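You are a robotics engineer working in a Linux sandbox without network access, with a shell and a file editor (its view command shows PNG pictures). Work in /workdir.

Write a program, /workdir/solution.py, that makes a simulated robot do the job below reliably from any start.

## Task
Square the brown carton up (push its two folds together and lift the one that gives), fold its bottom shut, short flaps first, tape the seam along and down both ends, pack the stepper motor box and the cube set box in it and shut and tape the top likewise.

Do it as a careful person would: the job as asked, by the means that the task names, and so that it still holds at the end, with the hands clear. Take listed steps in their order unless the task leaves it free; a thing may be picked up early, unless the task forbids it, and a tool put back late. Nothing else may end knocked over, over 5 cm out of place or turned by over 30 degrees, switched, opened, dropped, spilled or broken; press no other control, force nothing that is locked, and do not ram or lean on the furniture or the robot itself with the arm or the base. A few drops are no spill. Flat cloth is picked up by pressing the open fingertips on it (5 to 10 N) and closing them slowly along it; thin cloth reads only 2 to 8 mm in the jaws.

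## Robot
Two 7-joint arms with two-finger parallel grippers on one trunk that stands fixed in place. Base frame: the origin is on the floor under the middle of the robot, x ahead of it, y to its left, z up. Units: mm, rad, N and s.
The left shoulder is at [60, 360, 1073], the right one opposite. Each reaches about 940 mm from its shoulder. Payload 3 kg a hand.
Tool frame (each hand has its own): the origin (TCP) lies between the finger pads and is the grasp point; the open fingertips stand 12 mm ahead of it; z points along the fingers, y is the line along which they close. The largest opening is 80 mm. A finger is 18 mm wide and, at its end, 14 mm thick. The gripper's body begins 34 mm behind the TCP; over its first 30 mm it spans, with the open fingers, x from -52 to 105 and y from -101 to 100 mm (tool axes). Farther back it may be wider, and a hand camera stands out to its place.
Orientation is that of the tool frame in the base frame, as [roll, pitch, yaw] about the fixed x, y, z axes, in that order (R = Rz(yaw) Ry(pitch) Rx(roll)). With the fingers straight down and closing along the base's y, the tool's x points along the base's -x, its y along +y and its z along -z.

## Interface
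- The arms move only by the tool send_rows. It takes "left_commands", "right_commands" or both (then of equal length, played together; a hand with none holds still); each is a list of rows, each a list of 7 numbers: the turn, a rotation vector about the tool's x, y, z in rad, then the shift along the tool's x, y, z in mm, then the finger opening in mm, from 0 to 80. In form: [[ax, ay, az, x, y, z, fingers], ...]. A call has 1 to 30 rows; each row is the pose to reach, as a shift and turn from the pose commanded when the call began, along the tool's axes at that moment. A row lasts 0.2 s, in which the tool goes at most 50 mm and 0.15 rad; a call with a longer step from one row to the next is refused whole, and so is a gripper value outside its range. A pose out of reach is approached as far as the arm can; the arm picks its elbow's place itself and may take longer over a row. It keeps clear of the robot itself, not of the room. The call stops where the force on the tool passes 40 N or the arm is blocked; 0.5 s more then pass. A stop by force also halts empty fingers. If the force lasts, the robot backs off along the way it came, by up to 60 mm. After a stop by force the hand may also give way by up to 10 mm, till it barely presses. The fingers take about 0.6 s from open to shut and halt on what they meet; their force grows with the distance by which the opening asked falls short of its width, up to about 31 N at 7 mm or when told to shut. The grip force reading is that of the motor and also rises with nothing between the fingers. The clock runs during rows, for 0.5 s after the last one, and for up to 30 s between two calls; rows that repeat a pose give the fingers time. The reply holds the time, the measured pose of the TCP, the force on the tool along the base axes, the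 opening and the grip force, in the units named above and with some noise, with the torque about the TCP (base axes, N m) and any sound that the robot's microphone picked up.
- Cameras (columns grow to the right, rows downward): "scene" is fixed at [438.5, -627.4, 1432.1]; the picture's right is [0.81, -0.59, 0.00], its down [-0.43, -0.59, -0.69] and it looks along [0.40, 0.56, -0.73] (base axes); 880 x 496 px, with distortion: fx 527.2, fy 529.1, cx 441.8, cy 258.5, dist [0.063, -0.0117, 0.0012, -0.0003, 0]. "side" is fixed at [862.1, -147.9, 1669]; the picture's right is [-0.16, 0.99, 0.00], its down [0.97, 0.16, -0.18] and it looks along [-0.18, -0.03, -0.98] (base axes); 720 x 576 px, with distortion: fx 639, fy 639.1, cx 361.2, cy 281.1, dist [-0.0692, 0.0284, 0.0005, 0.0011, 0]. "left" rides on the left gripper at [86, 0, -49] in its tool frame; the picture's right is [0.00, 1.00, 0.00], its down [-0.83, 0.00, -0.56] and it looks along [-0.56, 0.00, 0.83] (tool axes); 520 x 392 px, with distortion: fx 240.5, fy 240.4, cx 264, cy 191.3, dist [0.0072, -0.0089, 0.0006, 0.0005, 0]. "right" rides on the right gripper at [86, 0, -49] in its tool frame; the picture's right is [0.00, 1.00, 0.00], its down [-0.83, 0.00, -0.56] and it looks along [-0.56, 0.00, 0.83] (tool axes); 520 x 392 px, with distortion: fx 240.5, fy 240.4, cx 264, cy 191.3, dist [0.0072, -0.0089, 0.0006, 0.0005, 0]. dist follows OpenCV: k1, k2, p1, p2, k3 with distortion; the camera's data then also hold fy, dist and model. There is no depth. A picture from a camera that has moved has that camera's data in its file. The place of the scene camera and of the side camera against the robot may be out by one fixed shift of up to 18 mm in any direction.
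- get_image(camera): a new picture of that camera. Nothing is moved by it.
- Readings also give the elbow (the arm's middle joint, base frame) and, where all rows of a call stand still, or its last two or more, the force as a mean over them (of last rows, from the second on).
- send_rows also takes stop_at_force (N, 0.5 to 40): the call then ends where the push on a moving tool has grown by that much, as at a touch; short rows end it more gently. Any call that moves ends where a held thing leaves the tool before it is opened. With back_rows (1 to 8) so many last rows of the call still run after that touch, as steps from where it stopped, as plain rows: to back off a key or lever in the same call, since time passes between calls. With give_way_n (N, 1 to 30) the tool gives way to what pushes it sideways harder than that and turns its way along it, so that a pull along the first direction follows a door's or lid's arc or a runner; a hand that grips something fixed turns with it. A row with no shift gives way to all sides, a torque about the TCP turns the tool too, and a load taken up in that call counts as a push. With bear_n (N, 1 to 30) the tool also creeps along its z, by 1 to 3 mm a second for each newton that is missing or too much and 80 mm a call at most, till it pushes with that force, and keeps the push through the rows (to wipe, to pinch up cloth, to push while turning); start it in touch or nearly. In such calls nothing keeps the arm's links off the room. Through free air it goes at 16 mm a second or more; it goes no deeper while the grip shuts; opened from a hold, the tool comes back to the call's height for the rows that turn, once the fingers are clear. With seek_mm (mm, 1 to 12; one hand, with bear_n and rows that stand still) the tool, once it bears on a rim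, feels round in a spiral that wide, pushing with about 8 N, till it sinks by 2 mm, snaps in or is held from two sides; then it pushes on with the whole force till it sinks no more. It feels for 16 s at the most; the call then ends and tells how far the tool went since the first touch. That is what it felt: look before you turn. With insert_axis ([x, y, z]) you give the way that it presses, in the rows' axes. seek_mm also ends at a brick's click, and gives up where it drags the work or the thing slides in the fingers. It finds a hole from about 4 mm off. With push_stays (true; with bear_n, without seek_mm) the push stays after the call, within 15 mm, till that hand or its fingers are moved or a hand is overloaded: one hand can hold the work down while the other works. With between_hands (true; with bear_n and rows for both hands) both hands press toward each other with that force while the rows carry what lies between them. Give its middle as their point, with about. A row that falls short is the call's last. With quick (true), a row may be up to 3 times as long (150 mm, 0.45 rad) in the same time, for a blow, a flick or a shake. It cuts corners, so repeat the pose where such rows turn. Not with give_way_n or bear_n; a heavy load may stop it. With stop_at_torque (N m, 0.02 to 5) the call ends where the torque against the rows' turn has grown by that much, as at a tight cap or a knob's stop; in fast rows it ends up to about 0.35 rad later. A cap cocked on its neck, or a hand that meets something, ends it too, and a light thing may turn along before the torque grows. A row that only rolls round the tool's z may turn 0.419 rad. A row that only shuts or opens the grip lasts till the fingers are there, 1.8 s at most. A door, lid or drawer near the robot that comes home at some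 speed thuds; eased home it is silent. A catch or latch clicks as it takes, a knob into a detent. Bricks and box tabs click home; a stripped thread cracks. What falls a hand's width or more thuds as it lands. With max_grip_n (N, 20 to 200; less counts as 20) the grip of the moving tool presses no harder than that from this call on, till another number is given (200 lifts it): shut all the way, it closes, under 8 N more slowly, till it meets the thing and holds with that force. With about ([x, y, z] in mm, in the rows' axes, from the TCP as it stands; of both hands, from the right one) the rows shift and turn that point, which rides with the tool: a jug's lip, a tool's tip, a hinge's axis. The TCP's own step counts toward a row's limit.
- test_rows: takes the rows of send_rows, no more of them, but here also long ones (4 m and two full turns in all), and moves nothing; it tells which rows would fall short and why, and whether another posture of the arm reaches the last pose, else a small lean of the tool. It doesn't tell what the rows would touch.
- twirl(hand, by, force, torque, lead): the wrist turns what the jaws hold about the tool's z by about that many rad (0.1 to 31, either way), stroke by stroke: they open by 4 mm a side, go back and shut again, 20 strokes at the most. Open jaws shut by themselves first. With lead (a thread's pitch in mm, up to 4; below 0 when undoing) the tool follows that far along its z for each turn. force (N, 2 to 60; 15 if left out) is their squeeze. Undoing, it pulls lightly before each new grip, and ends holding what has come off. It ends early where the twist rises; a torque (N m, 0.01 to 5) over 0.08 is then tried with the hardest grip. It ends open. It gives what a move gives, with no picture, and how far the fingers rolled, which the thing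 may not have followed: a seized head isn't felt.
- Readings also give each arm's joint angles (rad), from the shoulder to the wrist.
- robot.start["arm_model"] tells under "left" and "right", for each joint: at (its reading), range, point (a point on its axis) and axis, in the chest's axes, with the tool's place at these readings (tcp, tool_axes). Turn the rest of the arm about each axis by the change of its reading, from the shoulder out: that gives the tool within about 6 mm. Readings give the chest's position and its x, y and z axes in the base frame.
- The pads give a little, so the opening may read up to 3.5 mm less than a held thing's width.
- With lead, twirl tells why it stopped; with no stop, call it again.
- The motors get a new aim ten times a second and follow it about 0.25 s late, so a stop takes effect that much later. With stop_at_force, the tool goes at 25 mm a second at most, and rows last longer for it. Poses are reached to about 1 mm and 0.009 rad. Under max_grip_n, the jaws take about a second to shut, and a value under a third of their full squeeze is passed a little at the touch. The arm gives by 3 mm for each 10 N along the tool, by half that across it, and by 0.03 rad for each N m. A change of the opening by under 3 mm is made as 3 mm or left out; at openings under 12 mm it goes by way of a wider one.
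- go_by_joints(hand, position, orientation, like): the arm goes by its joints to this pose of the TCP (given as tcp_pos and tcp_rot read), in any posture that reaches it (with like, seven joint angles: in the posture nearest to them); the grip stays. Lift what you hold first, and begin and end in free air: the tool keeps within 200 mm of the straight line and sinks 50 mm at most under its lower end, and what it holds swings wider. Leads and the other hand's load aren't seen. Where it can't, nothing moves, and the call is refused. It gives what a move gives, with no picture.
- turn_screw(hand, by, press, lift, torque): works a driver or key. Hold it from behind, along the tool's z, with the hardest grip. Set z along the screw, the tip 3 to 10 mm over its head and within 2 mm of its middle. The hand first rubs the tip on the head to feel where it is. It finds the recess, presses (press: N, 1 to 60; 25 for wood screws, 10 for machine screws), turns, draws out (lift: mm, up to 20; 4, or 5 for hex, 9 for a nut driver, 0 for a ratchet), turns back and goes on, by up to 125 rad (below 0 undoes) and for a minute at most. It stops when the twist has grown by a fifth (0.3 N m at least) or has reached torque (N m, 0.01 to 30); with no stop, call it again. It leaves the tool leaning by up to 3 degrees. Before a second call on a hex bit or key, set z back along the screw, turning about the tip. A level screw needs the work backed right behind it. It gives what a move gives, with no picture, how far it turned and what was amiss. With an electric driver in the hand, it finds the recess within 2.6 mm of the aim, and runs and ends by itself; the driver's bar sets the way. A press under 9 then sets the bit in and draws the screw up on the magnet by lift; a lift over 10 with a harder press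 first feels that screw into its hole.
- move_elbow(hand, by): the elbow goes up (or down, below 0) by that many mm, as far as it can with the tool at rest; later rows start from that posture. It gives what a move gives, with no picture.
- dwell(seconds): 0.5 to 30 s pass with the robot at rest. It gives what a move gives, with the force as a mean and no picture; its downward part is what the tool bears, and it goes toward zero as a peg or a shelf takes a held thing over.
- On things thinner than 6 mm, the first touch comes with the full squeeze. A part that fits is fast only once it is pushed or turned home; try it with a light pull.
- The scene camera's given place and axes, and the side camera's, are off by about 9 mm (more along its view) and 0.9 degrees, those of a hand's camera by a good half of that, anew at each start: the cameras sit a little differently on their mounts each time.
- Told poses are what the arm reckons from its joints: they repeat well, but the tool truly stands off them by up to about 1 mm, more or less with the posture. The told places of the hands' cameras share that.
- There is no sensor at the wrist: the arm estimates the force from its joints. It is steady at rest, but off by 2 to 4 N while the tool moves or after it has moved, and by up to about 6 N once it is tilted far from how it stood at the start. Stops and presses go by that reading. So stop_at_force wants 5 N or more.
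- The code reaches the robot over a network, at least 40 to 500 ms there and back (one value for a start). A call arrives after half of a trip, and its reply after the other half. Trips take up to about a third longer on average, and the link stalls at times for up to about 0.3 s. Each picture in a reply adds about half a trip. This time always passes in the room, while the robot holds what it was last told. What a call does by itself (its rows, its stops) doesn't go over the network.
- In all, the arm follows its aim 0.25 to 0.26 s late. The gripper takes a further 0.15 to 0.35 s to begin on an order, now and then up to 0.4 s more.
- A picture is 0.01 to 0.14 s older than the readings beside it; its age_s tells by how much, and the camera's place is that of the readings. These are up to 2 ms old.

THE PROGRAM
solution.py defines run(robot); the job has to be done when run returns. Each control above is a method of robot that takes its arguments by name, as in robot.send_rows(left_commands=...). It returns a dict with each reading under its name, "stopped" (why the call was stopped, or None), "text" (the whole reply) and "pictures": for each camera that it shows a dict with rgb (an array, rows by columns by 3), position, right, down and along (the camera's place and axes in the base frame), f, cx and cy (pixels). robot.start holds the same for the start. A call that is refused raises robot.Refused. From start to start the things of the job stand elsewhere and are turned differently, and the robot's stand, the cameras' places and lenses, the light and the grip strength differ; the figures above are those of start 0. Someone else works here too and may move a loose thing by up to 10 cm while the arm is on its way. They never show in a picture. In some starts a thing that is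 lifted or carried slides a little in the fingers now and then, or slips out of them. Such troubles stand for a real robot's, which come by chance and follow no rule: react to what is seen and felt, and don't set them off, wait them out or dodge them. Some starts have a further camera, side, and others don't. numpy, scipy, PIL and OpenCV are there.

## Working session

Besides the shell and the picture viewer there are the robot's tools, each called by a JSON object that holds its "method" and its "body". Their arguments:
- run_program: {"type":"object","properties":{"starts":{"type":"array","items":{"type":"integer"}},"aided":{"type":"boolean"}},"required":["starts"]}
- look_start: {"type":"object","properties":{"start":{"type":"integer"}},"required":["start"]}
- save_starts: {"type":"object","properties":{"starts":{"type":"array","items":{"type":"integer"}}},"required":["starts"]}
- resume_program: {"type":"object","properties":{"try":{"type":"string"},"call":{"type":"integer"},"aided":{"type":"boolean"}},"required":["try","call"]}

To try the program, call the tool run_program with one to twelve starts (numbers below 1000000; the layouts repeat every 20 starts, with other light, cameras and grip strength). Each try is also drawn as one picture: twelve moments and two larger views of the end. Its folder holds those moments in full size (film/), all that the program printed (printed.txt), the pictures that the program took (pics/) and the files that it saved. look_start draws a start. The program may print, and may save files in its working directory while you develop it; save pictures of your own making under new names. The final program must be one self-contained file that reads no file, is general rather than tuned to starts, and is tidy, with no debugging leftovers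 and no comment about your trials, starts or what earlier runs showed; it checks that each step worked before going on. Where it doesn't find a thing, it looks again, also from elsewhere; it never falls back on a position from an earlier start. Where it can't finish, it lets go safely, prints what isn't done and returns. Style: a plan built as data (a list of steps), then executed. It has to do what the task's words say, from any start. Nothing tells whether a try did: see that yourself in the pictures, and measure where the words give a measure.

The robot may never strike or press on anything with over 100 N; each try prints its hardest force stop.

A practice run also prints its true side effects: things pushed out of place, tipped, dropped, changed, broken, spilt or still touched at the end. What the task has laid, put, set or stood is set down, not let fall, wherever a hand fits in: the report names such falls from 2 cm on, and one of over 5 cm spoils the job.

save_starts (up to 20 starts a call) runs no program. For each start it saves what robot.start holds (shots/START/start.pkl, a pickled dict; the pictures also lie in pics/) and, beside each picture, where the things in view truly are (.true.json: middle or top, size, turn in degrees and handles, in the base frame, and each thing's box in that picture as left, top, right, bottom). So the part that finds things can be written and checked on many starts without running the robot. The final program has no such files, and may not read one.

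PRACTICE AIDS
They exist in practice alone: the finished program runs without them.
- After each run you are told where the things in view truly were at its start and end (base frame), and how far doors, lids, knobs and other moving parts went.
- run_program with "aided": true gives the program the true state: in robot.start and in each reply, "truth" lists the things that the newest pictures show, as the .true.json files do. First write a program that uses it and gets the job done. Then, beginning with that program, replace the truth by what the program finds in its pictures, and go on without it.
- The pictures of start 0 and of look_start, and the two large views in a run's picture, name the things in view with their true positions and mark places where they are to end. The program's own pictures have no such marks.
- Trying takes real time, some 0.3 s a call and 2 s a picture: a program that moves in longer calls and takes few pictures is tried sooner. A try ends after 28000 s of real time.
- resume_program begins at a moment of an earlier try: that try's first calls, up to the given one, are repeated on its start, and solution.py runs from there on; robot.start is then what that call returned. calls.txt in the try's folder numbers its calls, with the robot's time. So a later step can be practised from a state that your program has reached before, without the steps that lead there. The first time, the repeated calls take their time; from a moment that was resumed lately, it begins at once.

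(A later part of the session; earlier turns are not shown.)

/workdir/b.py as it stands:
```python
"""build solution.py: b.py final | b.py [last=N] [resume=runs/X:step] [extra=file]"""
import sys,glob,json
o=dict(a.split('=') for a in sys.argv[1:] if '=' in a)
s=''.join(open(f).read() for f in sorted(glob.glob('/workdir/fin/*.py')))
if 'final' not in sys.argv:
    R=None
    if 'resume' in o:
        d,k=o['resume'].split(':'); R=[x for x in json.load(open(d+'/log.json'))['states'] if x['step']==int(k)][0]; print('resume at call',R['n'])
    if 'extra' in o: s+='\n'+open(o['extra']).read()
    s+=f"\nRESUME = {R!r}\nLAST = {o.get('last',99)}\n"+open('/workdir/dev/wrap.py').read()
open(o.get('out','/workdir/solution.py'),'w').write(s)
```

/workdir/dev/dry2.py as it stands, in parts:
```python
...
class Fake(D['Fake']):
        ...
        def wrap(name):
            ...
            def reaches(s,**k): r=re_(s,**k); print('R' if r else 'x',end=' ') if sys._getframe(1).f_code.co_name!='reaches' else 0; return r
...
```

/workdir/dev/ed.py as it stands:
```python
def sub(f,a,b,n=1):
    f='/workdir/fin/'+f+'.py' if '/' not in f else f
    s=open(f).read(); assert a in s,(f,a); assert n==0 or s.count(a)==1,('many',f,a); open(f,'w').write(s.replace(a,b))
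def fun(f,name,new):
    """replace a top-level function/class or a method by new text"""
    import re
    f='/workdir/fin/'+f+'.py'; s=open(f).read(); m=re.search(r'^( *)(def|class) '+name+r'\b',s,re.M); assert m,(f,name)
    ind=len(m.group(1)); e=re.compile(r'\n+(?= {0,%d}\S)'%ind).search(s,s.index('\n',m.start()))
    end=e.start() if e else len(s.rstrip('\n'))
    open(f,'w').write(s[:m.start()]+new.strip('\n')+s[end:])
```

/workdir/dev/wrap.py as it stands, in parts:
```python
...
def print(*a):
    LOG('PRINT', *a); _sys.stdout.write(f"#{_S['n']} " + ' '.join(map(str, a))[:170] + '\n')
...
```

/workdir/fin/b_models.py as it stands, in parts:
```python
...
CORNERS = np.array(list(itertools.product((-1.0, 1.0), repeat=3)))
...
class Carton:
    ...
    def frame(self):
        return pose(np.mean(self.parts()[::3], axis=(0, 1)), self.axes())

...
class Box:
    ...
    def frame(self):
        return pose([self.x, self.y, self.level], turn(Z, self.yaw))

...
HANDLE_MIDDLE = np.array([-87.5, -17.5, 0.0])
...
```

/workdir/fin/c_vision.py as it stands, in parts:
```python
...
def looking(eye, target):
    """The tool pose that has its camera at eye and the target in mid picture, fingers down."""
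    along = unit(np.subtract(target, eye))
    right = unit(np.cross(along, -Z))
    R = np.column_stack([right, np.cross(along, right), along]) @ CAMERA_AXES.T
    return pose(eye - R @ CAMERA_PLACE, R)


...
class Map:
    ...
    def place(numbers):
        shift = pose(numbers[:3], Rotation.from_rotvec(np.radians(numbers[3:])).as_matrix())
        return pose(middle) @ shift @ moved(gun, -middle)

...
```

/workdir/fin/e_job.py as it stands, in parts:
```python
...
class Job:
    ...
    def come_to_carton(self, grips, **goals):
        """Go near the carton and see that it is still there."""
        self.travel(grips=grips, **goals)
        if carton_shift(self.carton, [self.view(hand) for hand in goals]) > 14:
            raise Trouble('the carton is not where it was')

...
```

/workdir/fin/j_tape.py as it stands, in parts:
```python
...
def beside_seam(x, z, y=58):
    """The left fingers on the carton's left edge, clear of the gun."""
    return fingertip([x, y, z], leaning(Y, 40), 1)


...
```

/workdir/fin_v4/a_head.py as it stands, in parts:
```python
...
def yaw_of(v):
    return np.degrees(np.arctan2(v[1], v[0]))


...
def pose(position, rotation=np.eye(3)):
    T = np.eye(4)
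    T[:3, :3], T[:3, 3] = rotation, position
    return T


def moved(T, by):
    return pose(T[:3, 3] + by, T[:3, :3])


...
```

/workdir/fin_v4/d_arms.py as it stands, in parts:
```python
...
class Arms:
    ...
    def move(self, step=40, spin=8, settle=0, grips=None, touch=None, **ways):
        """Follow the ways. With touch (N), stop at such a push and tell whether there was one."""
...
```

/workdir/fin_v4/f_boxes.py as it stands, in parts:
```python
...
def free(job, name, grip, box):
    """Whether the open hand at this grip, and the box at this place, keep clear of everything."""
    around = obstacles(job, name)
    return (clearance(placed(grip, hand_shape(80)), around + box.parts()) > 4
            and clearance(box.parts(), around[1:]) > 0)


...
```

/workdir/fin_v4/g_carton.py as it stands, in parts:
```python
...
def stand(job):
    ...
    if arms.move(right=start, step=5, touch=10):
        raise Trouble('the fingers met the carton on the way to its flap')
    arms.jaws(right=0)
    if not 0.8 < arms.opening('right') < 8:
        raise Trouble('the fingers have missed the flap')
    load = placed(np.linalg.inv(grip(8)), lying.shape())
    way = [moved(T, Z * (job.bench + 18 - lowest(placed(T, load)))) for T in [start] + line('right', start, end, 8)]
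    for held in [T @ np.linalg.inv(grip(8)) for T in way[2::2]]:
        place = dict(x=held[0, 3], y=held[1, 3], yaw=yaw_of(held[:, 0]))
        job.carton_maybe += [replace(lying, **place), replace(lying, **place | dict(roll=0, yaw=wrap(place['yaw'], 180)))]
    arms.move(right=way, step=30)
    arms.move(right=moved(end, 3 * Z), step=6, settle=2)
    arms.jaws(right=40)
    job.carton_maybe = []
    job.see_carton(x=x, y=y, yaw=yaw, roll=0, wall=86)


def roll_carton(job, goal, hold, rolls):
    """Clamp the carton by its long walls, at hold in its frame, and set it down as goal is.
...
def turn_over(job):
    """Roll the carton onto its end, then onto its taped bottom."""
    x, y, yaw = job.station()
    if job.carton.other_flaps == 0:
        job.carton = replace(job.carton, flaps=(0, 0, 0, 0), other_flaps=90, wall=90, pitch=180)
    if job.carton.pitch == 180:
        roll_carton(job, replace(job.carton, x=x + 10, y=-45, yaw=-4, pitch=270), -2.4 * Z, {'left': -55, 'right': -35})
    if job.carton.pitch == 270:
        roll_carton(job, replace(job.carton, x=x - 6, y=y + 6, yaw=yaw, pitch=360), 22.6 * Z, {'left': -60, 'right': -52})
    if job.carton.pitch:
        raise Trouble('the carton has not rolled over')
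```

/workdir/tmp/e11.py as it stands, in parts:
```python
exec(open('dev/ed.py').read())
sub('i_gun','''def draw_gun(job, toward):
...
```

```bash
cd /workdir && awk 'length>120 {print FILENAME": "FNR": "$0}' fin/*.py; python b.py final out=tmp/final.py; python - <<'EOF'
import ast,re,collections
s=open('/workdir/tmp/final.py').read()
t=ast.parse(s)
names=collections.Counter(re.findall(r'[A-Za-z_]\w*',s))
for n in ast.walk(t):
    if isinstance(n,(ast.FunctionDef,ast.ClassDef)) and names[n.name]<2: print('unused',n.name)
    if isinstance(n,ast.Name) and isinstance(n.ctx,ast.Store) and names[n.id]<2: print('unused',n.id)
for f in ast.walk(t):
    if isinstance(f,ast.FunctionDef):
        st={n.id for n in ast.walk(f) if isinstance(n,ast.Name) and isinstance(n.ctx,ast.Store)}|{a.arg for a in f.args.args}
        ld={n.id for n in ast.walk(f) if isinstance(n,ast.Name) and isinstance(n.ctx,ast.Load)}
        if st-ld-{'_','self'}: print(f.name,st-ld-{'_','self'})
print(len(s.splitlines()))
EOF
```

```text
fin/c_vision.py: 387:         ways_round = [pose(HANDLE_MIDDLE, np.diag(signs)) @ pose(-HANDLE_MIDDLE) for signs in CORNERS if signs.prod() > 0]
fin/e_job.py: 3: WIDE_LOOKS = [{'left': looking([470, 230, 1190], [740, 130, 740]), 'right': looking([470, -330, 1190], [740, -400, 740])},
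fin/e_job.py: 4:               {'left': looking([600, 330, 1230], [700, -50, 740]), 'right': looking([600, -330, 1230], [720, -120, 740])},
fin/e_job.py: 5:               {'left': looking([560, 150, 1230], [720, 300, 740]), 'right': looking([560, -450, 1230], [780, -600, 740])}]
fin/e_job.py: 139:     """Find the flat carton and the gun, set the cameras right on the carton, then find the bench's edges and the boxes."""
fin/f_boxes.py: 168:         grips = [grip for grip in grips if free(job, name, box.frame() @ grip, box) and job.reaches(left=box.frame() @ grip)]
fin/g_carton.py: 109:         job.carton_maybe += [replace(lying, **place), replace(lying, **place | dict(roll=0, yaw=wrap(place['yaw'], 180)))]
fin/g_carton.py: 166:         roll_carton(job, replace(job.carton, x=x - 6, y=y + 6, yaw=yaw, pitch=360), 22.6 * Z, {'left': -60, 'right': -52})
fin/h_flaps.py: 15:     job.come_to_carton(dict.fromkeys(hands, grip), **{hand: moved(mouth @ place(hand, *point), rise * Z) for hand in hands})
fin/j_tape.py: 122:     arms.move(left=[mouth @ beside_seam(*p) for p in ((-60, 60, 100), (0, 30, 70), (0, 8))], step=25, grips={'left': 80})
unused run
1787
```

```bash
cd /workdir && cat > tmp/e12.py <<'EOF'
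exec(open('dev/ed.py').read())
sub('c_vision','''        ways_round = [pose(HANDLE_MIDDLE, np.diag(signs)) @ pose(-HANDLE_MIDDLE) for signs in CORNERS if signs.prod() > 0]
''','''        ways_round = [pose(HANDLE_MIDDLE, np.diag(signs)) @ pose(-HANDLE_MIDDLE)
                      for signs in CORNERS if signs.prod() > 0]
''')
sub('e_job','''WIDE_LOOKS = [{'left': looking([470, 230, 1190], [740, 130, 740]), 'right': looking([470, -330, 1190], [740, -400, 740])},
              {'left': looking([600, 330, 1230], [700, -50, 740]), 'right': looking([600, -330, 1230], [720, -120, 740])},
              {'left': looking([560, 150, 1230], [720, 300, 740]), 'right': looking([560, -450, 1230], [780, -600, 740])}]
''','''WIDE_LOOKS = [
    {'left': looking([470, 230, 1190], [740, 130, 740]), 'right': looking([470, -330, 1190], [740, -400, 740])},
    {'left': looking([600, 330, 1230], [700, -50, 740]), 'right': looking([600, -330, 1230], [720, -120, 740])},
    {'left': looking([560, 150, 1230], [720, 300, 740]), 'right': looking([560, -450, 1230], [780, -600, 740])},
]
''')
sub('e_job','''"""Find the flat carton and the gun, set the cameras right on the carton, then find the bench's edges and the boxes."""''','''"""Find the flat carton and the gun, set the cameras right on the carton, then find the bench and the boxes."""''')
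sub('f_boxes','''        grips = [grip for grip in grips if free(job, name, box.frame() @ grip, box) and job.reaches(left=box.frame() @ grip)]
''','''        grips = [grip for grip in grips
                 if free(job, name, box.frame() @ grip, box) and job.reaches(left=box.frame() @ grip)]
''')
sub('g_carton','''        place = dict(x=held[0, 3], y=held[1, 3], yaw=yaw_of(held[:, 0]))
        job.carton_maybe += [replace(lying, **place), replace(lying, **place | dict(roll=0, yaw=wrap(place['yaw'], 180)))]
''','''        fallen = replace(lying, x=held[0, 3], y=held[1, 3], yaw=yaw_of(held[:, 0]))
        job.carton_maybe += [fallen, replace(fallen, roll=0, yaw=wrap(fallen.yaw, 180))]
''')
sub('g_carton','''        roll_carton(job, replace(job.carton, x=x - 6, y=y + 6, yaw=yaw, pitch=360), 22.6 * Z, {'left': -60, 'right': -52})
''','''        upright = replace(job.carton, x=x - 6, y=y + 6, yaw=yaw, pitch=360)
        roll_carton(job, upright, 22.6 * Z, {'left': -60, 'right': -52})
''')
sub('g_carton','''        roll_carton(job, replace(job.carton, x=x + 10, y=-45, yaw=-4, pitch=270), -2.4 * Z, {'left': -55, 'right': -35})
''','''        on_end = replace(job.carton, x=x + 10, y=-45, yaw=-4, pitch=270)
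        roll_carton(job, on_end, -2.4 * Z, {'left': -55, 'right': -35})
''')
sub('h_flaps','''    job.come_to_carton(dict.fromkeys(hands, grip), **{hand: moved(mouth @ place(hand, *point), rise * Z) for hand in hands})
''','''    goals = {hand: moved(mouth @ place(hand, *point), rise * Z) for hand in hands}
    job.come_to_carton(dict.fromkeys(hands, grip), **goals)
''')
sub('j_tape','''    arms.move(left=[mouth @ beside_seam(*p) for p in ((-60, 60, 100), (0, 30, 70), (0, 8))], step=25, grips={'left': 80})
''','''    arms.move(left=[mouth @ beside_seam(*p) for p in ((-60, 60, 100), (0, 30, 70), (0, 8))],
              step=25, grips={'left': 80})
''')
EOF
python tmp/e12.py && awk 'length>120' fin/*.py; cat dev/wrap.py | head -80; (timeout 500 python dev/dry2.py 0 13 2>&1 | tail -12 | cut -c1-160)
```

```text
# ================= development wrapper (not part of the final program)
import json as _json, traceback as _tb, dataclasses as _dc, sys as _sys, time as _time
_L = []; _S = {}; _G = globals()
def _f(v, d=1): return np.array2string(np.round(np.asarray(v, float), d), separator=',', max_line_width=999, suppress_small=True).replace(' ', '').replace('.,', ',').replace('.]', ']')
def LOG(*a): _L.append(f"#{_S.get('n', 0)} " + ' '.join(str(x) for x in a))
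def _true(truth):
    t = {x['name']: x for x in truth}; out = []
    c, b = t.get('brown carton'), t.get('brown carton back wall')
    if c and b: out.append(f"C{_f((np.array(c['centre']) + b['centre']) / 2)} y{c['yaw']} t{c['tilt']} w{180 - b['now']:.0f}")
    elif c: out.append(f"Cfront{_f(c['centre'])} y{c['yaw']} t{c['tilt']}")
    for end in ('bottom', 'top'):
        a = [t.get(f'brown carton {s} {end} flap', {}).get('now') for s in ('back', 'left', 'front', 'right')]
        if any(x and abs(x) > 2 for x in a): out.append(end[0] + '(' + ','.join('-' if x is None else '%.0f' % x for x in a) + ')')
    for n, k in ((STEPPER, 'S'), (CUBE, 'Q'), ('red tape gun', 'G')):
        if n in t: out.append(f"{k}{_f(t[n]['centre'])} y{t[n]['yaw']}" + (f" t{t[n]['tilt']}" if t[n]['tilt'] else ''))
    return ' '.join(out)
class _Robot:
    def __init__(s, r): s.r = r; s.start = r.start; s.Refused = r.Refused; s.truth = {}; s.pics = []
    def __getattr__(s, name):
        def call(**kw):
            try: rep = getattr(s.r, name)(**kw)
            except s.r.Refused as e: _S['n'] += 1; LOG('REFUSED', name, str(e)[:200]); raise
            _S['n'] += 1; job = _S.get('job'); who = ' '.join(f.f_code.co_name for f in _frames() if f.f_code.co_name not in _SKIP)[:40]
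            if name == 'get_image':
                s.truth = {t['name']: t for t in rep.get('truth') or []}
                g = s.truth.get('red tape gun'); inhand = ' inhand' + _f(carry(np.linalg.inv(job.arms.at('right')), g['centre'])) if g and job.arms.opening('right') < 30 else ''
                LOG('pic', kw['camera'], who, inhand, _true(rep.get('truth') or [])); s.pics.append((_S['n'], kw['camera'], job.arms.opening(kw['camera']), rep.get('truth')))
            elif name == 'test_rows':
                if not rep['text'].startswith('every'): LOG('test', who, rep['text'][:130].replace('\n', '|'))
            else:
                hs = [h for h in HANDS if h + '_commands' in kw or name != 'send_rows' or np.linalg.norm(rep[h + '_contact_force']) > 7]; txt = []
                for h in hs:
                    p = np.array(rep[h + '_tcp_pos']); aim = job.arms.aim[h]
                    aim = carry(aim, kw[h + '_commands'][-1][3:6]) if h + '_commands' in kw else aim[:3, 3]
                    txt.append(f"{h[0]}{_f(p, 0)} e{_f(p - aim)} F{_f(rep[h + '_contact_force'], 0)} o{rep[h + '_opening']}" + (f" T{_f(rep[h + '_wrist_torque'], 2)}" if np.linalg.norm(rep[h + '_wrist_torque']) > .25 else ''))
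                extra = [l[:150] for l in rep['text'].split('\n') if l.startswith('heard') or 'out of reach' in l]
                LOG(f"{rep['time']:.0f}s", name[:4] if name != 'send_rows' else '', who, *txt, *extra, 'STOP ' + rep['stopped'][:110] if rep['stopped'] else ''); _S['t'] = rep['time']; _S.setdefault('joints', {})[_S['n']] = [rep[h + '_joint angles'] for h in HANDS]
            return rep
        return call
_SKIP = {'call', '_go2', 'move', 'hear', 'carry_out', 'attempt', 'run', '_run', 'act', 'view', '<listcomp>', '<genexpr>', 'seek', 'reaches', 'wrapped', '<module>', '<lambda>', 'follow'}
def _frames():
    f = _sys._getframe(1)
    while f and f.f_globals is _G: yield f; f = f.f_back
def _show(v):
    if isinstance(v, Carton): return f"C{_f([v.x, v.y])} y{v.yaw:.1f} w{v.wall:.1f} f{_f(v.flaps, 0)} r{v.roll} p{v.pitch} b{v.bench:.1f}"
    if isinstance(v, Box): return f"B{_f([v.x, v.y])} y{v.yaw:.1f} {v.size}"
    if isinstance(v, np.ndarray) and v.shape == (4, 4): return f"T{_f(v[:3, 3])} y{yaw_of(v[:, 0]):.1f} z{np.degrees(np.arcsin(v[2, 0])):.1f}"
    if isinstance(v, (tuple, list)): return '(' + ' '.join(_show(x) for x in v) + ')'
    return f'{v:.2f}' if isinstance(v, float) else str(v)
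def _watch(name):
    fn = _G[name]
    def wrapped(*a, **k):
        t = _time.process_time(); r = fn(*a, **k)
        if not (name == 'refit_box' and len(a) >= 4 or name == 'refit_gun' and any(f.f_code.co_name == 'find_gun' for f in _frames())):
            LOG('=', name, _show(r), f'{_time.process_time() - t:.1f}s')
            if name == 'find_carton': _S['finds'].append((_S['n'], len(a[0]), _dc.astuple(a[1])))
        return r
    _G[name] = wrapped
for _n in ('find_flat_carton', 'calibrate', 'find_carton', 'find_box', 'refit_box', 'find_gun', 'tape_shown', 'bench_edges', 'feel_bench', 'carton_shift', 'held_handle', 'refit_gun'):
    if _n in _G: _watch(_n)
_go = Roller.go
def _go2(self, *p, **k):
    r = _go(self, *p, **k); LOG('= go', _f(p[-1]), 'off', _f(r), 'grip', self.job.arms.reply['right_grasp_force']); return r
Roller.go = _go2
def _pack(v):
    if isinstance(v, (Carton, Box)): return {'_': type(v).__name__, 'v': [_pack(getattr(v, f.name)) for f in _dc.fields(v)]}
    if isinstance(v, Camera): return {'_': 'Camera', 'v': _pack(vars(v))}
    if isinstance(v, np.ndarray): return {'_': 'array', 'v': v.tolist()}
    if isinstance(v, dict): return {k: _pack(x) for k, x in v.items()}
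    if isinstance(v, (tuple, list)): return {'_': type(v).__name__, 'v': [_pack(x) for x in v]}
    return v.item() if isinstance(v, np.generic) else v
def _unpack(v):
    if not isinstance(v, dict): return v
    k = v.get('_')
    if k is None: return {a: _unpack(x) for a, x in v.items()}
    if k == 'array': return np.array(v['v'])
    if k == 'Camera': c = Camera(); vars(c).update(_unpack(v['v'])); return c
    x = [_unpack(y) for y in v['v']]
  joints left True [-0.   -0.33  0.    2.4   0.    1.07 -0.  ]
  joints right True [-0.   -0.33  0.    2.4   0.    1.07 -0.  ]
  joints left True [-0.   -0.33  0.    2.4   0.    1.07 -0.  ]
  joints right True [-0.   -0.33  0.    2.4   0.    1.07 -0.  ]
  joints left True [-0.   -0.33  0.    2.4   0.    1.07 -0.  ]
  joints right True [-0.   -0.33  0.    2.4   0.    1.07 -0.  ]
  joints left True [-0.   -0.33  0.    2.4   0.    1.07 -0.  ]
  joints right True [-0.   -0.33  0.    2.4   0.    1.07 -0.  ]
  joints left True [-0.   -0.33  0.    2.4   0.    1.07 -0.  ]
  joints right True [-0.   -0.33  0.    2.4   0.    1.07 -0.  ]
The carton is packed, shut and taped.
calls 394
```

```bash
cd /workdir && python b.py && python -m py_compile solution.py && rm -rf fin_v5 && cp -r fin fin_v5
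```

```text
(no output)
```

{"method": "run_program", "body": {"starts": [40,41,43,44,45,46,47,48,49,50,51,52]}}

```text
start 40: the program ran to its end; ended at 1183 s after 624 calls; force stops 0; side effects: none; picture: runs/050_start40/film.png
truly, at the start (base frame, mm): brown carton middle [774.0, -180.0, 742.0], turned -122.0 degrees; stepper motor box middle [830.0, -15.0, 765.0], turned 98.0 degrees; brown carton inside top [740.0, -159.0, 813.0], turned -122.0 degrees; cube set box middle [712.0, 57.0, 755.0], turned 45.0 degrees; brown carton right bottom flap middle [618.0, -284.0, 744.0], turned to -0.0 degrees (shut 90.0, open 0.0); brown carton back bottom flap middle [631.0, -256.0, 751.0], turned to 0.0 degrees (shut 90.0, open 0.0); brown carton right wall middle [684.0, -325.0, 744.0], turned to 2.0 degrees (shut 90.0, open 0.0); brown carton back wall middle [700.0, -299.0, 751.0], turned to 178.0 degrees (shut 90.0, open 0.0); brown carton right top flap middle [749.0, -365.0, 744.0], turned to -0.0 degrees (shut 90.0, open 0.0); brown carton back top flap middle [769.0, -342.0, 751.0], turned to 0.0 degrees (shut 90.0, open 0.0); brown carton left bottom flap middle [724.0, -114.0, 748.0], turned to 0.0 degrees (shut 90.0, open 0.0); brown carton front bottom flap middle [705.0, -137.0, 742.0], turned to 0.0 degrees (shut 90.0, open 0.0); brown carton left wall middle [790.0, -155.0, 748.0], turned to 2.0 degrees (shut 90.0, open 0.0); brown carton front top flap middle [843.0, -223.0, 742.0], turned to 0.0 degrees (shut 90.0, open 0.0); brown carton left top flap middle [855.0, -196.0, 748.0], turned to 0.0 degrees (shut 90.0, open 0.0)
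truly, at the end (base frame, mm): brown carton middle [700.0, 9.0, 787.0], turned -16.0 degrees; stepper motor box middle [646.0, -55.0, 772.0], turned 164.0 degrees; brown carton inside top [680.0, -60.0, 748.0], turned -16.0 degrees; cube set box middle [725.0, -78.0, 762.0], turned -17.0 degrees; brown carton back top flap middle [676.0, -96.0, 833.0], turned to 90.1 degrees (shut 90.0, open 0.0); brown carton back wall middle [667.0, -131.0, 787.0], turned to 92.7 degrees (shut 90.0, open 0.0); brown carton left top flap middle [620.0, -42.0, 829.0], turned to 90.0 degrees (shut 90.0, open 0.0); brown carton left wall middle [585.0, -33.0, 787.0], turned to 87.3 degrees (shut 90.0, open 0.0); brown carton right top flap middle [747.0, -80.0, 829.0], turned to 90.0 degrees (shut 90.0, open 0.0)
truly, parts that move: brown carton right bottom flap turns from 90 (shut) to 0 (open) degrees: -0 at the start, -0 to 156.9 on the way, 89.7 at the end; brown carton back bottom flap turns from 90 (shut) to 0 (open) degrees: 0 at the start, -51.1 to 90.5 on the way, 90 at the end; brown carton right wall turns from 90 (shut) to 0 (open) degrees: 2 at the start, 2 to 135 on the way, 87.3 at the end; brown carton back wall turns from 90 (shut) to 0 (open) degrees: 178 at the start, 45 to 178 on the way, 92.7 at the end; brown carton right top flap turns from 90 (shut) to 0 (open) degrees: -0 at the start, -0 to 121.7 on the way, 90 at the end; brown carton back top flap turns from 90 (shut) to 0 (open) degrees: 0 at the start, -70.4 to 91.2 on the way, 90.1 at the end; brown carton left bottom flap turns from 90 (shut) to 0 (open) degrees: 0 at the start, 0 to 158.5 on the way, 89.7 at the end; brown carton front bottom flap turns from 90 (shut) to 0 (open) degrees: 0 at the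 start, -56.3 to 90.6 on the way, 90 at the end
#201 Trouble (tape the bottom): the tape gun is not in the jaws.
#205 Trouble (taking the gun away): the tape gun is not in the jaws.
#624 The carton is packed, shut and taped.

start 41: the program ran to its end; ended at 1111 s after 482 calls; force stops 0; side effects: none; picture: runs/050_start41/film.png
truly, at the start (base frame, mm): brown carton middle [758.0, -189.0, 742.0], turned -104.0 degrees; stepper motor box middle [805.0, -9.0, 765.0], turned 178.0 degrees; brown carton inside top [719.0, -179.0, 813.0], turned -104.0 degrees; cube set box middle [835.0, 150.0, 755.0], turned 9.0 degrees; brown carton back bottom flap middle [646.0, -306.0, 751.0], turned to 0.0 degrees (shut 90.0, open 0.0); brown carton right bottom flap middle [643.0, -336.0, 744.0], turned to -0.0 degrees (shut 90.0, open 0.0); brown carton back wall middle [725.0, -325.0, 751.0], turned to 178.0 degrees (shut 90.0, open 0.0); brown carton right wall middle [718.0, -354.0, 744.0], turned to 2.0 degrees (shut 90.0, open 0.0); brown carton front bottom flap middle [679.0, -169.0, 742.0], turned to 0.0 degrees (shut 90.0, open 0.0); brown carton left bottom flap middle [690.0, -141.0, 748.0], turned to 0.0 degrees (shut 90.0, open 0.0); brown carton left wall middle [765.0, -159.0, 748.0], turned to 2.0 degrees (shut 90.0, open 0.0); brown carton back top flap middle [804.0, -344.0, 751.0], turned to 0.0 degrees (shut 90.0, open 0.0); brown carton right top flap middle [793.0, -372.0, 744.0], turned to -0.0 degrees (shut 90.0, open 0.0); brown carton front top flap middle [837.0, -208.0, 742.0], turned to 0.0 degrees (shut 90.0, open 0.0); red tape gun middle [762.0, -531.0, 769.0], turned 16.0 degrees; brown carton left top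 flap middle [840.0, -177.0, 748.0], turned to 0.0 degrees (shut 90.0, open 0.0)
truly, at the end (base frame, mm): brown carton middle [695.0, 7.0, 787.0], turned -15.0 degrees; stepper motor box middle [641.0, -59.0, 772.0], turned -15.0 degrees; brown carton inside top [676.0, -63.0, 748.0], turned -15.0 degrees; cube set box middle [717.0, -82.0, 762.0], turned -19.0 degrees; brown carton back top flap middle [673.0, -99.0, 833.0], turned to 90.1 degrees (shut 90.0, open 0.0); brown carton back wall middle [663.0, -133.0, 787.0], turned to 92.7 degrees (shut 90.0, open 0.0); brown carton left top flap middle [616.0, -44.0, 829.0], turned to 90.0 degrees (shut 90.0, open 0.0); brown carton left wall middle [581.0, -37.0, 787.0], turned to 87.3 degrees (shut 90.0, open 0.0); brown carton right top flap middle [743.0, -82.0, 829.0], turned to 90.0 degrees (shut 90.0, open 0.0)
truly, parts that move: brown carton back bottom flap turns from 90 (shut) to 0 (open) degrees: 0 at the start, -51.2 to 90.5 on the way, 90 at the end; brown carton right bottom flap turns from 90 (shut) to 0 (open) degrees: -0 at the start, -0 to 157.6 on the way, 89.7 at the end; brown carton back wall turns from 90 (shut) to 0 (open) degrees: 178 at the start, 45 to 178 on the way, 92.7 at the end; brown carton right wall turns from 90 (shut) to 0 (open) degrees: 2 at the start, 2 to 135 on the way, 87.3 at the end; brown carton front bottom flap turns from 90 (shut) to 0 (open) degrees: 0 at the start, -50 to 90.4 on the way, 90 at the end; brown carton left bottom flap turns from 90 (shut) to 0 (open) degrees: 0 at the start, 0 to 153.2 on the way, 89.7 at the end; brown carton left wall turns from 90 (shut) to 0 (open) degrees: 2 at the start, 2 to 135 on the way, 87.3 at the end; brown carton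 back top flap turns from 90 (shut) to 0 (open) degrees: 0 at the start, -70.7 to 91.2 on the way, 90.1 at the end
#482 The carton is packed, shut and taped.

start 43: the program ran to its end; ended at 1154 s after 470 calls; force stops 0; side effects: none; picture: runs/050_start43/film.png
truly, at the start (base frame, mm): brown carton middle [709.0, -204.0, 742.0], turned -66.0 degrees; stepper motor box middle [837.0, 6.0, 765.0], turned -178.0 degrees; brown carton inside top [673.0, -220.0, 813.0], turned -66.0 degrees; cube set box middle [739.0, -8.0, 755.0], turned -96.0 degrees; brown carton left bottom flap middle [626.0, -207.0, 748.0], turned to 0.0 degrees (shut 90.0, open 0.0); brown carton front bottom flap middle [635.0, -236.0, 742.0], turned to 0.0 degrees (shut 90.0, open 0.0); brown carton back bottom flap middle [691.0, -365.0, 751.0], turned to 0.0 degrees (shut 90.0, open 0.0); brown carton left wall middle [697.0, -176.0, 748.0], turned to 2.0 degrees (shut 90.0, open 0.0); brown carton right bottom flap middle [706.0, -391.0, 744.0], turned to -0.0 degrees (shut 90.0, open 0.0); brown carton back wall middle [765.0, -332.0, 751.0], turned to 178.0 degrees (shut 90.0, open 0.0); brown carton right wall middle [777.0, -360.0, 744.0], turned to 2.0 degrees (shut 90.0, open 0.0); brown carton left top flap middle [768.0, -145.0, 748.0], turned to 0.0 degrees (shut 90.0, open 0.0); brown carton front top flap middle [784.0, -171.0, 742.0], turned to 0.0 degrees (shut 90.0, open 0.0); brown carton back top flap middle [840.0, -299.0, 751.0], turned to 0.0 degrees (shut 90.0, open 0.0)
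truly, at the end (base frame, mm): brown carton middle [688.0, 12.0, 787.0], turned -11.0 degrees; stepper motor box middle [637.0, -55.0, 772.0], turned 168.0 degrees; brown carton inside top [674.0, -58.0, 748.0], turned -11.0 degrees; cube set box middle [720.0, -72.0, 762.0], turned 169.0 degrees; brown carton back top flap middle [673.0, -95.0, 833.0], turned to 90.1 degrees (shut 90.0, open 0.0); brown carton back wall middle [666.0, -130.0, 787.0], turned to 92.7 degrees (shut 90.0, open 0.0); brown carton left top flap middle [612.0, -45.0, 829.0], turned to 90.0 degrees (shut 90.0, open 0.0); brown carton left wall middle [577.0, -39.0, 787.0], turned to 87.3 degrees (shut 90.0, open 0.0)
truly, parts that move: brown carton left bottom flap turns from 90 (shut) to 0 (open) degrees: 0 at the start, 0 to 157.9 on the way, 89.7 at the end; brown carton front bottom flap turns from 90 (shut) to 0 (open) degrees: 0 at the start, -54.4 to 90.5 on the way, 90 at the end; brown carton back bottom flap turns from 90 (shut) to 0 (open) degrees: 0 at the start, -53.1 to 90.5 on the way, 90 at the end; brown carton left wall turns from 90 (shut) to 0 (open) degrees: 2 at the start, 2 to 135 on the way, 87.3 at the end; brown carton right bottom flap turns from 90 (shut) to 0 (open) degrees: -0 at the start, -0 to 157.3 on the way, 89.7 at the end; brown carton back wall turns from 90 (shut) to 0 (open) degrees: 178 at the start, 45 to 178 on the way, 92.7 at the end; brown carton right wall turns from 90 (shut) to 0 (open) degrees: 2 at the start, 2 to 135 on the way, 87.3 at the end; brown carton left top flap turns from 90 (shut) to 0 (open) degrees: 0 at the start, 0 to 114 on the way, 90 at the end
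#470 The carton is packed, shut and taped.

start 44: the program ran to its end; ended at 951 s after 477 calls; force stops 0; side effects: none; picture: runs/050_start44/film.png
truly, at the start (base frame, mm): brown carton middle [761.0, -119.0, 742.0], turned -106.0 degrees; stepper motor box middle [908.0, 163.0, 765.0], turned 34.0 degrees; brown carton inside top [723.0, -108.0, 813.0], turned -106.0 degrees; cube set box middle [679.0, 76.0, 755.0], turned -87.0 degrees; brown carton back bottom flap middle [644.0, -231.0, 751.0], turned to 0.0 degrees (shut 90.0, open 0.0); brown carton right bottom flap middle [639.0, -261.0, 744.0], turned to -0.0 degrees (shut 90.0, open 0.0); brown carton front bottom flap middle [683.0, -97.0, 742.0], turned to 0.0 degrees (shut 90.0, open 0.0); brown carton left bottom flap middle [695.0, -69.0, 748.0], turned to 0.0 degrees (shut 90.0, open 0.0); brown carton back wall middle [722.0, -254.0, 751.0], turned to 178.0 degrees (shut 90.0, open 0.0); brown carton left wall middle [769.0, -90.0, 748.0], turned to 2.0 degrees (shut 90.0, open 0.0); brown carton back top flap middle [800.0, -276.0, 751.0], turned to 0.0 degrees (shut 90.0, open 0.0); brown carton front top flap middle [839.0, -142.0, 742.0], turned to 0.0 degrees (shut 90.0, open 0.0); brown carton left top flap middle [844.0, -112.0, 748.0], turned to 0.0 degrees (shut 90.0, open 0.0)
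truly, at the end (base frame, mm): brown carton middle [700.0, 10.0, 787.0], turned -14.0 degrees; stepper motor box middle [644.0, -55.0, 772.0], turned 166.0 degrees; brown carton inside top [683.0, -60.0, 748.0], turned -14.0 degrees; cube set box middle [720.0, -77.0, 762.0], turned 170.0 degrees; brown carton back top flap middle [677.0, -96.0, 833.0], turned to 90.1 degrees (shut 90.0, open 0.0); brown carton back wall middle [668.0, -131.0, 787.0], turned to 91.1 degrees (shut 90.0, open 0.0); brown carton left top flap middle [620.0, -44.0, 829.0], turned to 90.0 degrees (shut 90.0, open 0.0); brown carton left wall middle [585.0, -36.0, 787.0], turned to 88.9 degrees (shut 90.0, open 0.0)
truly, parts that move: brown carton back bottom flap turns from 90 (shut) to 0 (open) degrees: 0 at the start, -53.6 to 90.7 on the way, 90 at the end; brown carton right bottom flap turns from 90 (shut) to 0 (open) degrees: -0 at the start, -0 to 157.8 on the way, 89.7 at the end; brown carton front bottom flap turns from 90 (shut) to 0 (open) degrees: 0 at the start, -52.8 to 90.6 on the way, 90 at the end; brown carton left bottom flap turns from 90 (shut) to 0 (open) degrees: 0 at the start, 0 to 155.8 on the way, 89.7 at the end; brown carton back wall turns from 90 (shut) to 0 (open) degrees: 178 at the start, 45 to 178 on the way, 91.1 at the end; brown carton left wall turns from 90 (shut) to 0 (open) degrees: 2 at the start, 2 to 135 on the way, 88.9 at the end; brown carton back top flap turns from 90 (shut) to 0 (open) degrees: 0 at the start, -71 to 91.8 on the way, 90.1 at the end; brown carton front top flap turns from 90 (shut) to 0 (open) degrees: 0 at the start, -64.5 to 90.3 on the way, 90.3 at the end
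#227 Trouble (putting the gun down): stopped in row 21 (right hand): the held thing left the tool.
#477 The carton is packed, shut and taped.

start 45: the program ran to its end; ended at 1022 s after 477 calls; force stops 0; side effects: none; picture: runs/050_start45/film.png
truly, at the start (base frame, mm): brown carton middle [723.0, -180.0, 742.0], turned -98.0 degrees; stepper motor box middle [770.0, -10.0, 765.0], turned 113.0 degrees; brown carton inside top [683.0, -174.0, 813.0], turned -98.0 degrees; cube set box middle [680.0, 98.0, 755.0], turned 0.0 degrees; brown carton back bottom flap middle [623.0, -307.0, 751.0], turned to 0.0 degrees (shut 90.0, open 0.0); brown carton right bottom flap middle [623.0, -338.0, 744.0], turned to -0.0 degrees (shut 90.0, open 0.0); brown carton back wall middle [704.0, -318.0, 751.0], turned to 178.0 degrees (shut 90.0, open 0.0); brown carton right wall middle [700.0, -348.0, 744.0], turned to 2.0 degrees (shut 90.0, open 0.0); brown carton front bottom flap middle [642.0, -169.0, 742.0], turned to 0.0 degrees (shut 90.0, open 0.0); brown carton left bottom flap middle [650.0, -140.0, 748.0], turned to 0.0 degrees (shut 90.0, open 0.0); brown carton right top flap middle [777.0, -359.0, 744.0], turned to -0.0 degrees (shut 90.0, open 0.0); brown carton left wall middle [727.0, -150.0, 748.0], turned to 2.0 degrees (shut 90.0, open 0.0); brown carton back top flap middle [784.0, -329.0, 751.0], turned to 0.0 degrees (shut 90.0, open 0.0)
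truly, at the end (base frame, mm): brown carton middle [699.0, 4.0, 787.0], turned -14.0 degrees; stepper motor box middle [643.0, -63.0, 772.0], turned -14.0 degrees; brown carton inside top [681.0, -65.0, 748.0], turned -14.0 degrees; cube set box middle [719.0, -83.0, 762.0], turned -15.0 degrees; brown carton back top flap middle [674.0, -101.0, 833.0], turned to 90.1 degrees (shut 90.0, open 0.0); brown carton back wall middle [665.0, -135.0, 787.0], turned to 90.6 degrees (shut 90.0, open 0.0); brown carton left top flap middle [618.0, -49.0, 829.0], turned to 89.9 degrees (shut 90.0, open 0.0); brown carton left wall middle [583.0, -41.0, 787.0], turned to 89.4 degrees (shut 90.0, open 0.0); brown carton right top flap middle [746.0, -82.0, 829.0], turned to 90.0 degrees (shut 90.0, open 0.0)
truly, parts that move: brown carton back bottom flap turns from 90 (shut) to 0 (open) degrees: 0 at the start, -51.9 to 90.7 on the way, 90 at the end; brown carton right bottom flap turns from 90 (shut) to 0 (open) degrees: -0 at the start, -0 to 157.6 on the way, 89.7 at the end; brown carton back wall turns from 90 (shut) to 0 (open) degrees: 178 at the start, 45 to 178 on the way, 90.6 at the end; brown carton right wall turns from 90 (shut) to 0 (open) degrees: 2 at the start, 2 to 135 on the way, 89.4 at the end; brown carton front bottom flap turns from 90 (shut) to 0 (open) degrees: 0 at the start, -49.5 to 90.6 on the way, 90 at the end; brown carton left bottom flap turns from 90 (shut) to 0 (open) degrees: 0 at the start, 0 to 156.7 on the way, 89.7 at the end; brown carton right top flap turns from 90 (shut) to 0 (open) degrees: -0 at the start, -0 to 118.4 on the way, 90 at the end; brown carton left wall turns from 90 (shut) to 0 (open) degrees: 2 at the start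, 2 to 135 on the way, 89.4 at the end
#477 The carton is packed, shut and taped.

start 46: the program ran to its end; ended at 1080 s after 486 calls; force stops 0; side effects: none; picture: runs/050_start46/film.png
truly, at the start (base frame, mm): brown carton middle [767.0, -137.0, 742.0], turned -105.0 degrees; stepper motor box middle [932.0, 153.0, 765.0], turned 69.0 degrees; brown carton inside top [729.0, -127.0, 813.0], turned -105.0 degrees; cube set box middle [739.0, 56.0, 755.0], turned 32.0 degrees; brown carton back bottom flap middle [653.0, -252.0, 751.0], turned to 0.0 degrees (shut 90.0, open 0.0); brown carton right bottom flap middle [650.0, -282.0, 744.0], turned to -0.0 degrees (shut 90.0, open 0.0); brown carton back wall middle [732.0, -273.0, 751.0], turned to 178.0 degrees (shut 90.0, open 0.0); brown carton front bottom flap middle [689.0, -117.0, 742.0], turned to 0.0 degrees (shut 90.0, open 0.0); brown carton left bottom flap middle [700.0, -88.0, 748.0], turned to 0.0 degrees (shut 90.0, open 0.0); brown carton back top flap middle [811.0, -293.0, 751.0], turned to 0.0 degrees (shut 90.0, open 0.0); brown carton left wall middle [775.0, -108.0, 748.0], turned to 2.0 degrees (shut 90.0, open 0.0)
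truly, at the end (base frame, mm): brown carton middle [697.0, 10.0, 787.0], turned -14.0 degrees; stepper motor box middle [643.0, -57.0, 772.0], turned -14.0 degrees; brown carton inside top [679.0, -60.0, 748.0], turned -14.0 degrees; cube set box middle [719.0, -79.0, 762.0], turned -11.0 degrees; brown carton back top flap middle [677.0, -96.0, 833.0], turned to 90.1 degrees (shut 90.0, open 0.0); brown carton back wall middle [668.0, -131.0, 787.0], turned to 92.6 degrees (shut 90.0, open 0.0); brown carton left top flap middle [619.0, -43.0, 829.0], turned to 90.0 degrees (shut 90.0, open 0.0); brown carton left wall middle [584.0, -36.0, 787.0], turned to 87.4 degrees (shut 90.0, open 0.0)
truly, parts that move: brown carton back bottom flap turns from 90 (shut) to 0 (open) degrees: 0 at the start, -52.6 to 90.5 on the way, 90 at the end; brown carton right bottom flap turns from 90 (shut) to 0 (open) degrees: -0 at the start, -0 to 157.7 on the way, 89.7 at the end; brown carton back wall turns from 90 (shut) to 0 (open) degrees: 178 at the start, 45 to 178 on the way, 92.6 at the end; brown carton front bottom flap turns from 90 (shut) to 0 (open) degrees: 0 at the start, -52.5 to 90.4 on the way, 90 at the end; brown carton left bottom flap turns from 90 (shut) to 0 (open) degrees: 0 at the start, 0 to 153.5 on the way, 89.7 at the end; brown carton back top flap turns from 90 (shut) to 0 (open) degrees: 0 at the start, -75.3 to 91.2 on the way, 90.1 at the end; brown carton left wall turns from 90 (shut) to 0 (open) degrees: 2 at the start, 2 to 135 on the way, 87.4 at the end; brown carton front top flap turns from 90 (shut) to 0 (open) degrees: 0 at the start, -60.2 to 90.3 on the way, 90.3 at the end
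#486 The carton is packed, shut and taped.

start 47: the program ran to its end; ended at 960 s after 465 calls; force stops 0; side effects: none; picture: runs/050_start47/film.png
truly, at the start (base frame, mm): brown carton middle [757.0, -136.0, 742.0], turned -91.0 degrees; stepper motor box middle [874.0, 112.0, 765.0], turned 76.0 degrees; brown carton inside top [718.0, -135.0, 813.0], turned -91.0 degrees; cube set box middle [721.0, 61.0, 755.0], turned 60.0 degrees; brown carton back bottom flap middle [673.0, -274.0, 751.0], turned to 0.0 degrees (shut 90.0, open 0.0); brown carton right bottom flap middle [676.0, -304.0, 744.0], turned to -0.0 degrees (shut 90.0, open 0.0); brown carton front bottom flap middle [676.0, -134.0, 742.0], turned to 0.0 degrees (shut 90.0, open 0.0); brown carton left bottom flap middle [681.0, -104.0, 748.0], turned to 0.0 degrees (shut 90.0, open 0.0); brown carton back wall middle [754.0, -276.0, 751.0], turned to 178.0 degrees (shut 90.0, open 0.0); brown carton right wall middle [753.0, -306.0, 744.0], turned to 2.0 degrees (shut 90.0, open 0.0); brown carton left wall middle [758.0, -106.0, 748.0], turned to 2.0 degrees (shut 90.0, open 0.0)
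truly, at the end (base frame, mm): brown carton middle [698.0, 9.0, 787.0], turned -16.0 degrees; stepper motor box middle [645.0, -58.0, 772.0], turned 165.0 degrees; brown carton inside top [679.0, -60.0, 748.0], turned -16.0 degrees; cube set box middle [718.0, -82.0, 762.0], turned -16.0 degrees; brown carton back top flap middle [675.0, -97.0, 833.0], turned to 90.1 degrees (shut 90.0, open 0.0); brown carton back wall middle [666.0, -131.0, 787.0], turned to 92.6 degrees (shut 90.0, open 0.0); brown carton left top flap middle [619.0, -42.0, 829.0], turned to 90.0 degrees (shut 90.0, open 0.0); brown carton left wall middle [584.0, -34.0, 787.0], turned to 87.4 degrees (shut 90.0, open 0.0); brown carton right top flap middle [746.0, -80.0, 829.0], turned to 90.0 degrees (shut 90.0, open 0.0)
truly, parts that move: brown carton back bottom flap turns from 90 (shut) to 0 (open) degrees: 0 at the start, -52.2 to 90.5 on the way, 90 at the end; brown carton right bottom flap turns from 90 (shut) to 0 (open) degrees: -0 at the start, -0 to 157.4 on the way, 89.7 at the end; brown carton front bottom flap turns from 90 (shut) to 0 (open) degrees: 0 at the start, -52.9 to 90.4 on the way, 90 at the end; brown carton left bottom flap turns from 90 (shut) to 0 (open) degrees: 0 at the start, 0 to 153.6 on the way, 89.7 at the end; brown carton back wall turns from 90 (shut) to 0 (open) degrees: 178 at the start, 45 to 178 on the way, 92.6 at the end; brown carton right wall turns from 90 (shut) to 0 (open) degrees: 2 at the start, 2 to 135 on the way, 87.4 at the end; brown carton left wall turns from 90 (shut) to 0 (open) degrees: 2 at the start, 2 to 135 on the way, 87.4 at the end; brown carton back top flap turns from 90 (shut) to 0 (open) degrees: 0 at the start, -74.7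 to 91.2 on the way, 90.1 at the end
#465 The carton is packed, shut and taped.

start 48: the program ran to its end; ended at 1012 s after 500 calls; force stops 0; side effects: none; picture: runs/050_start48/film.png
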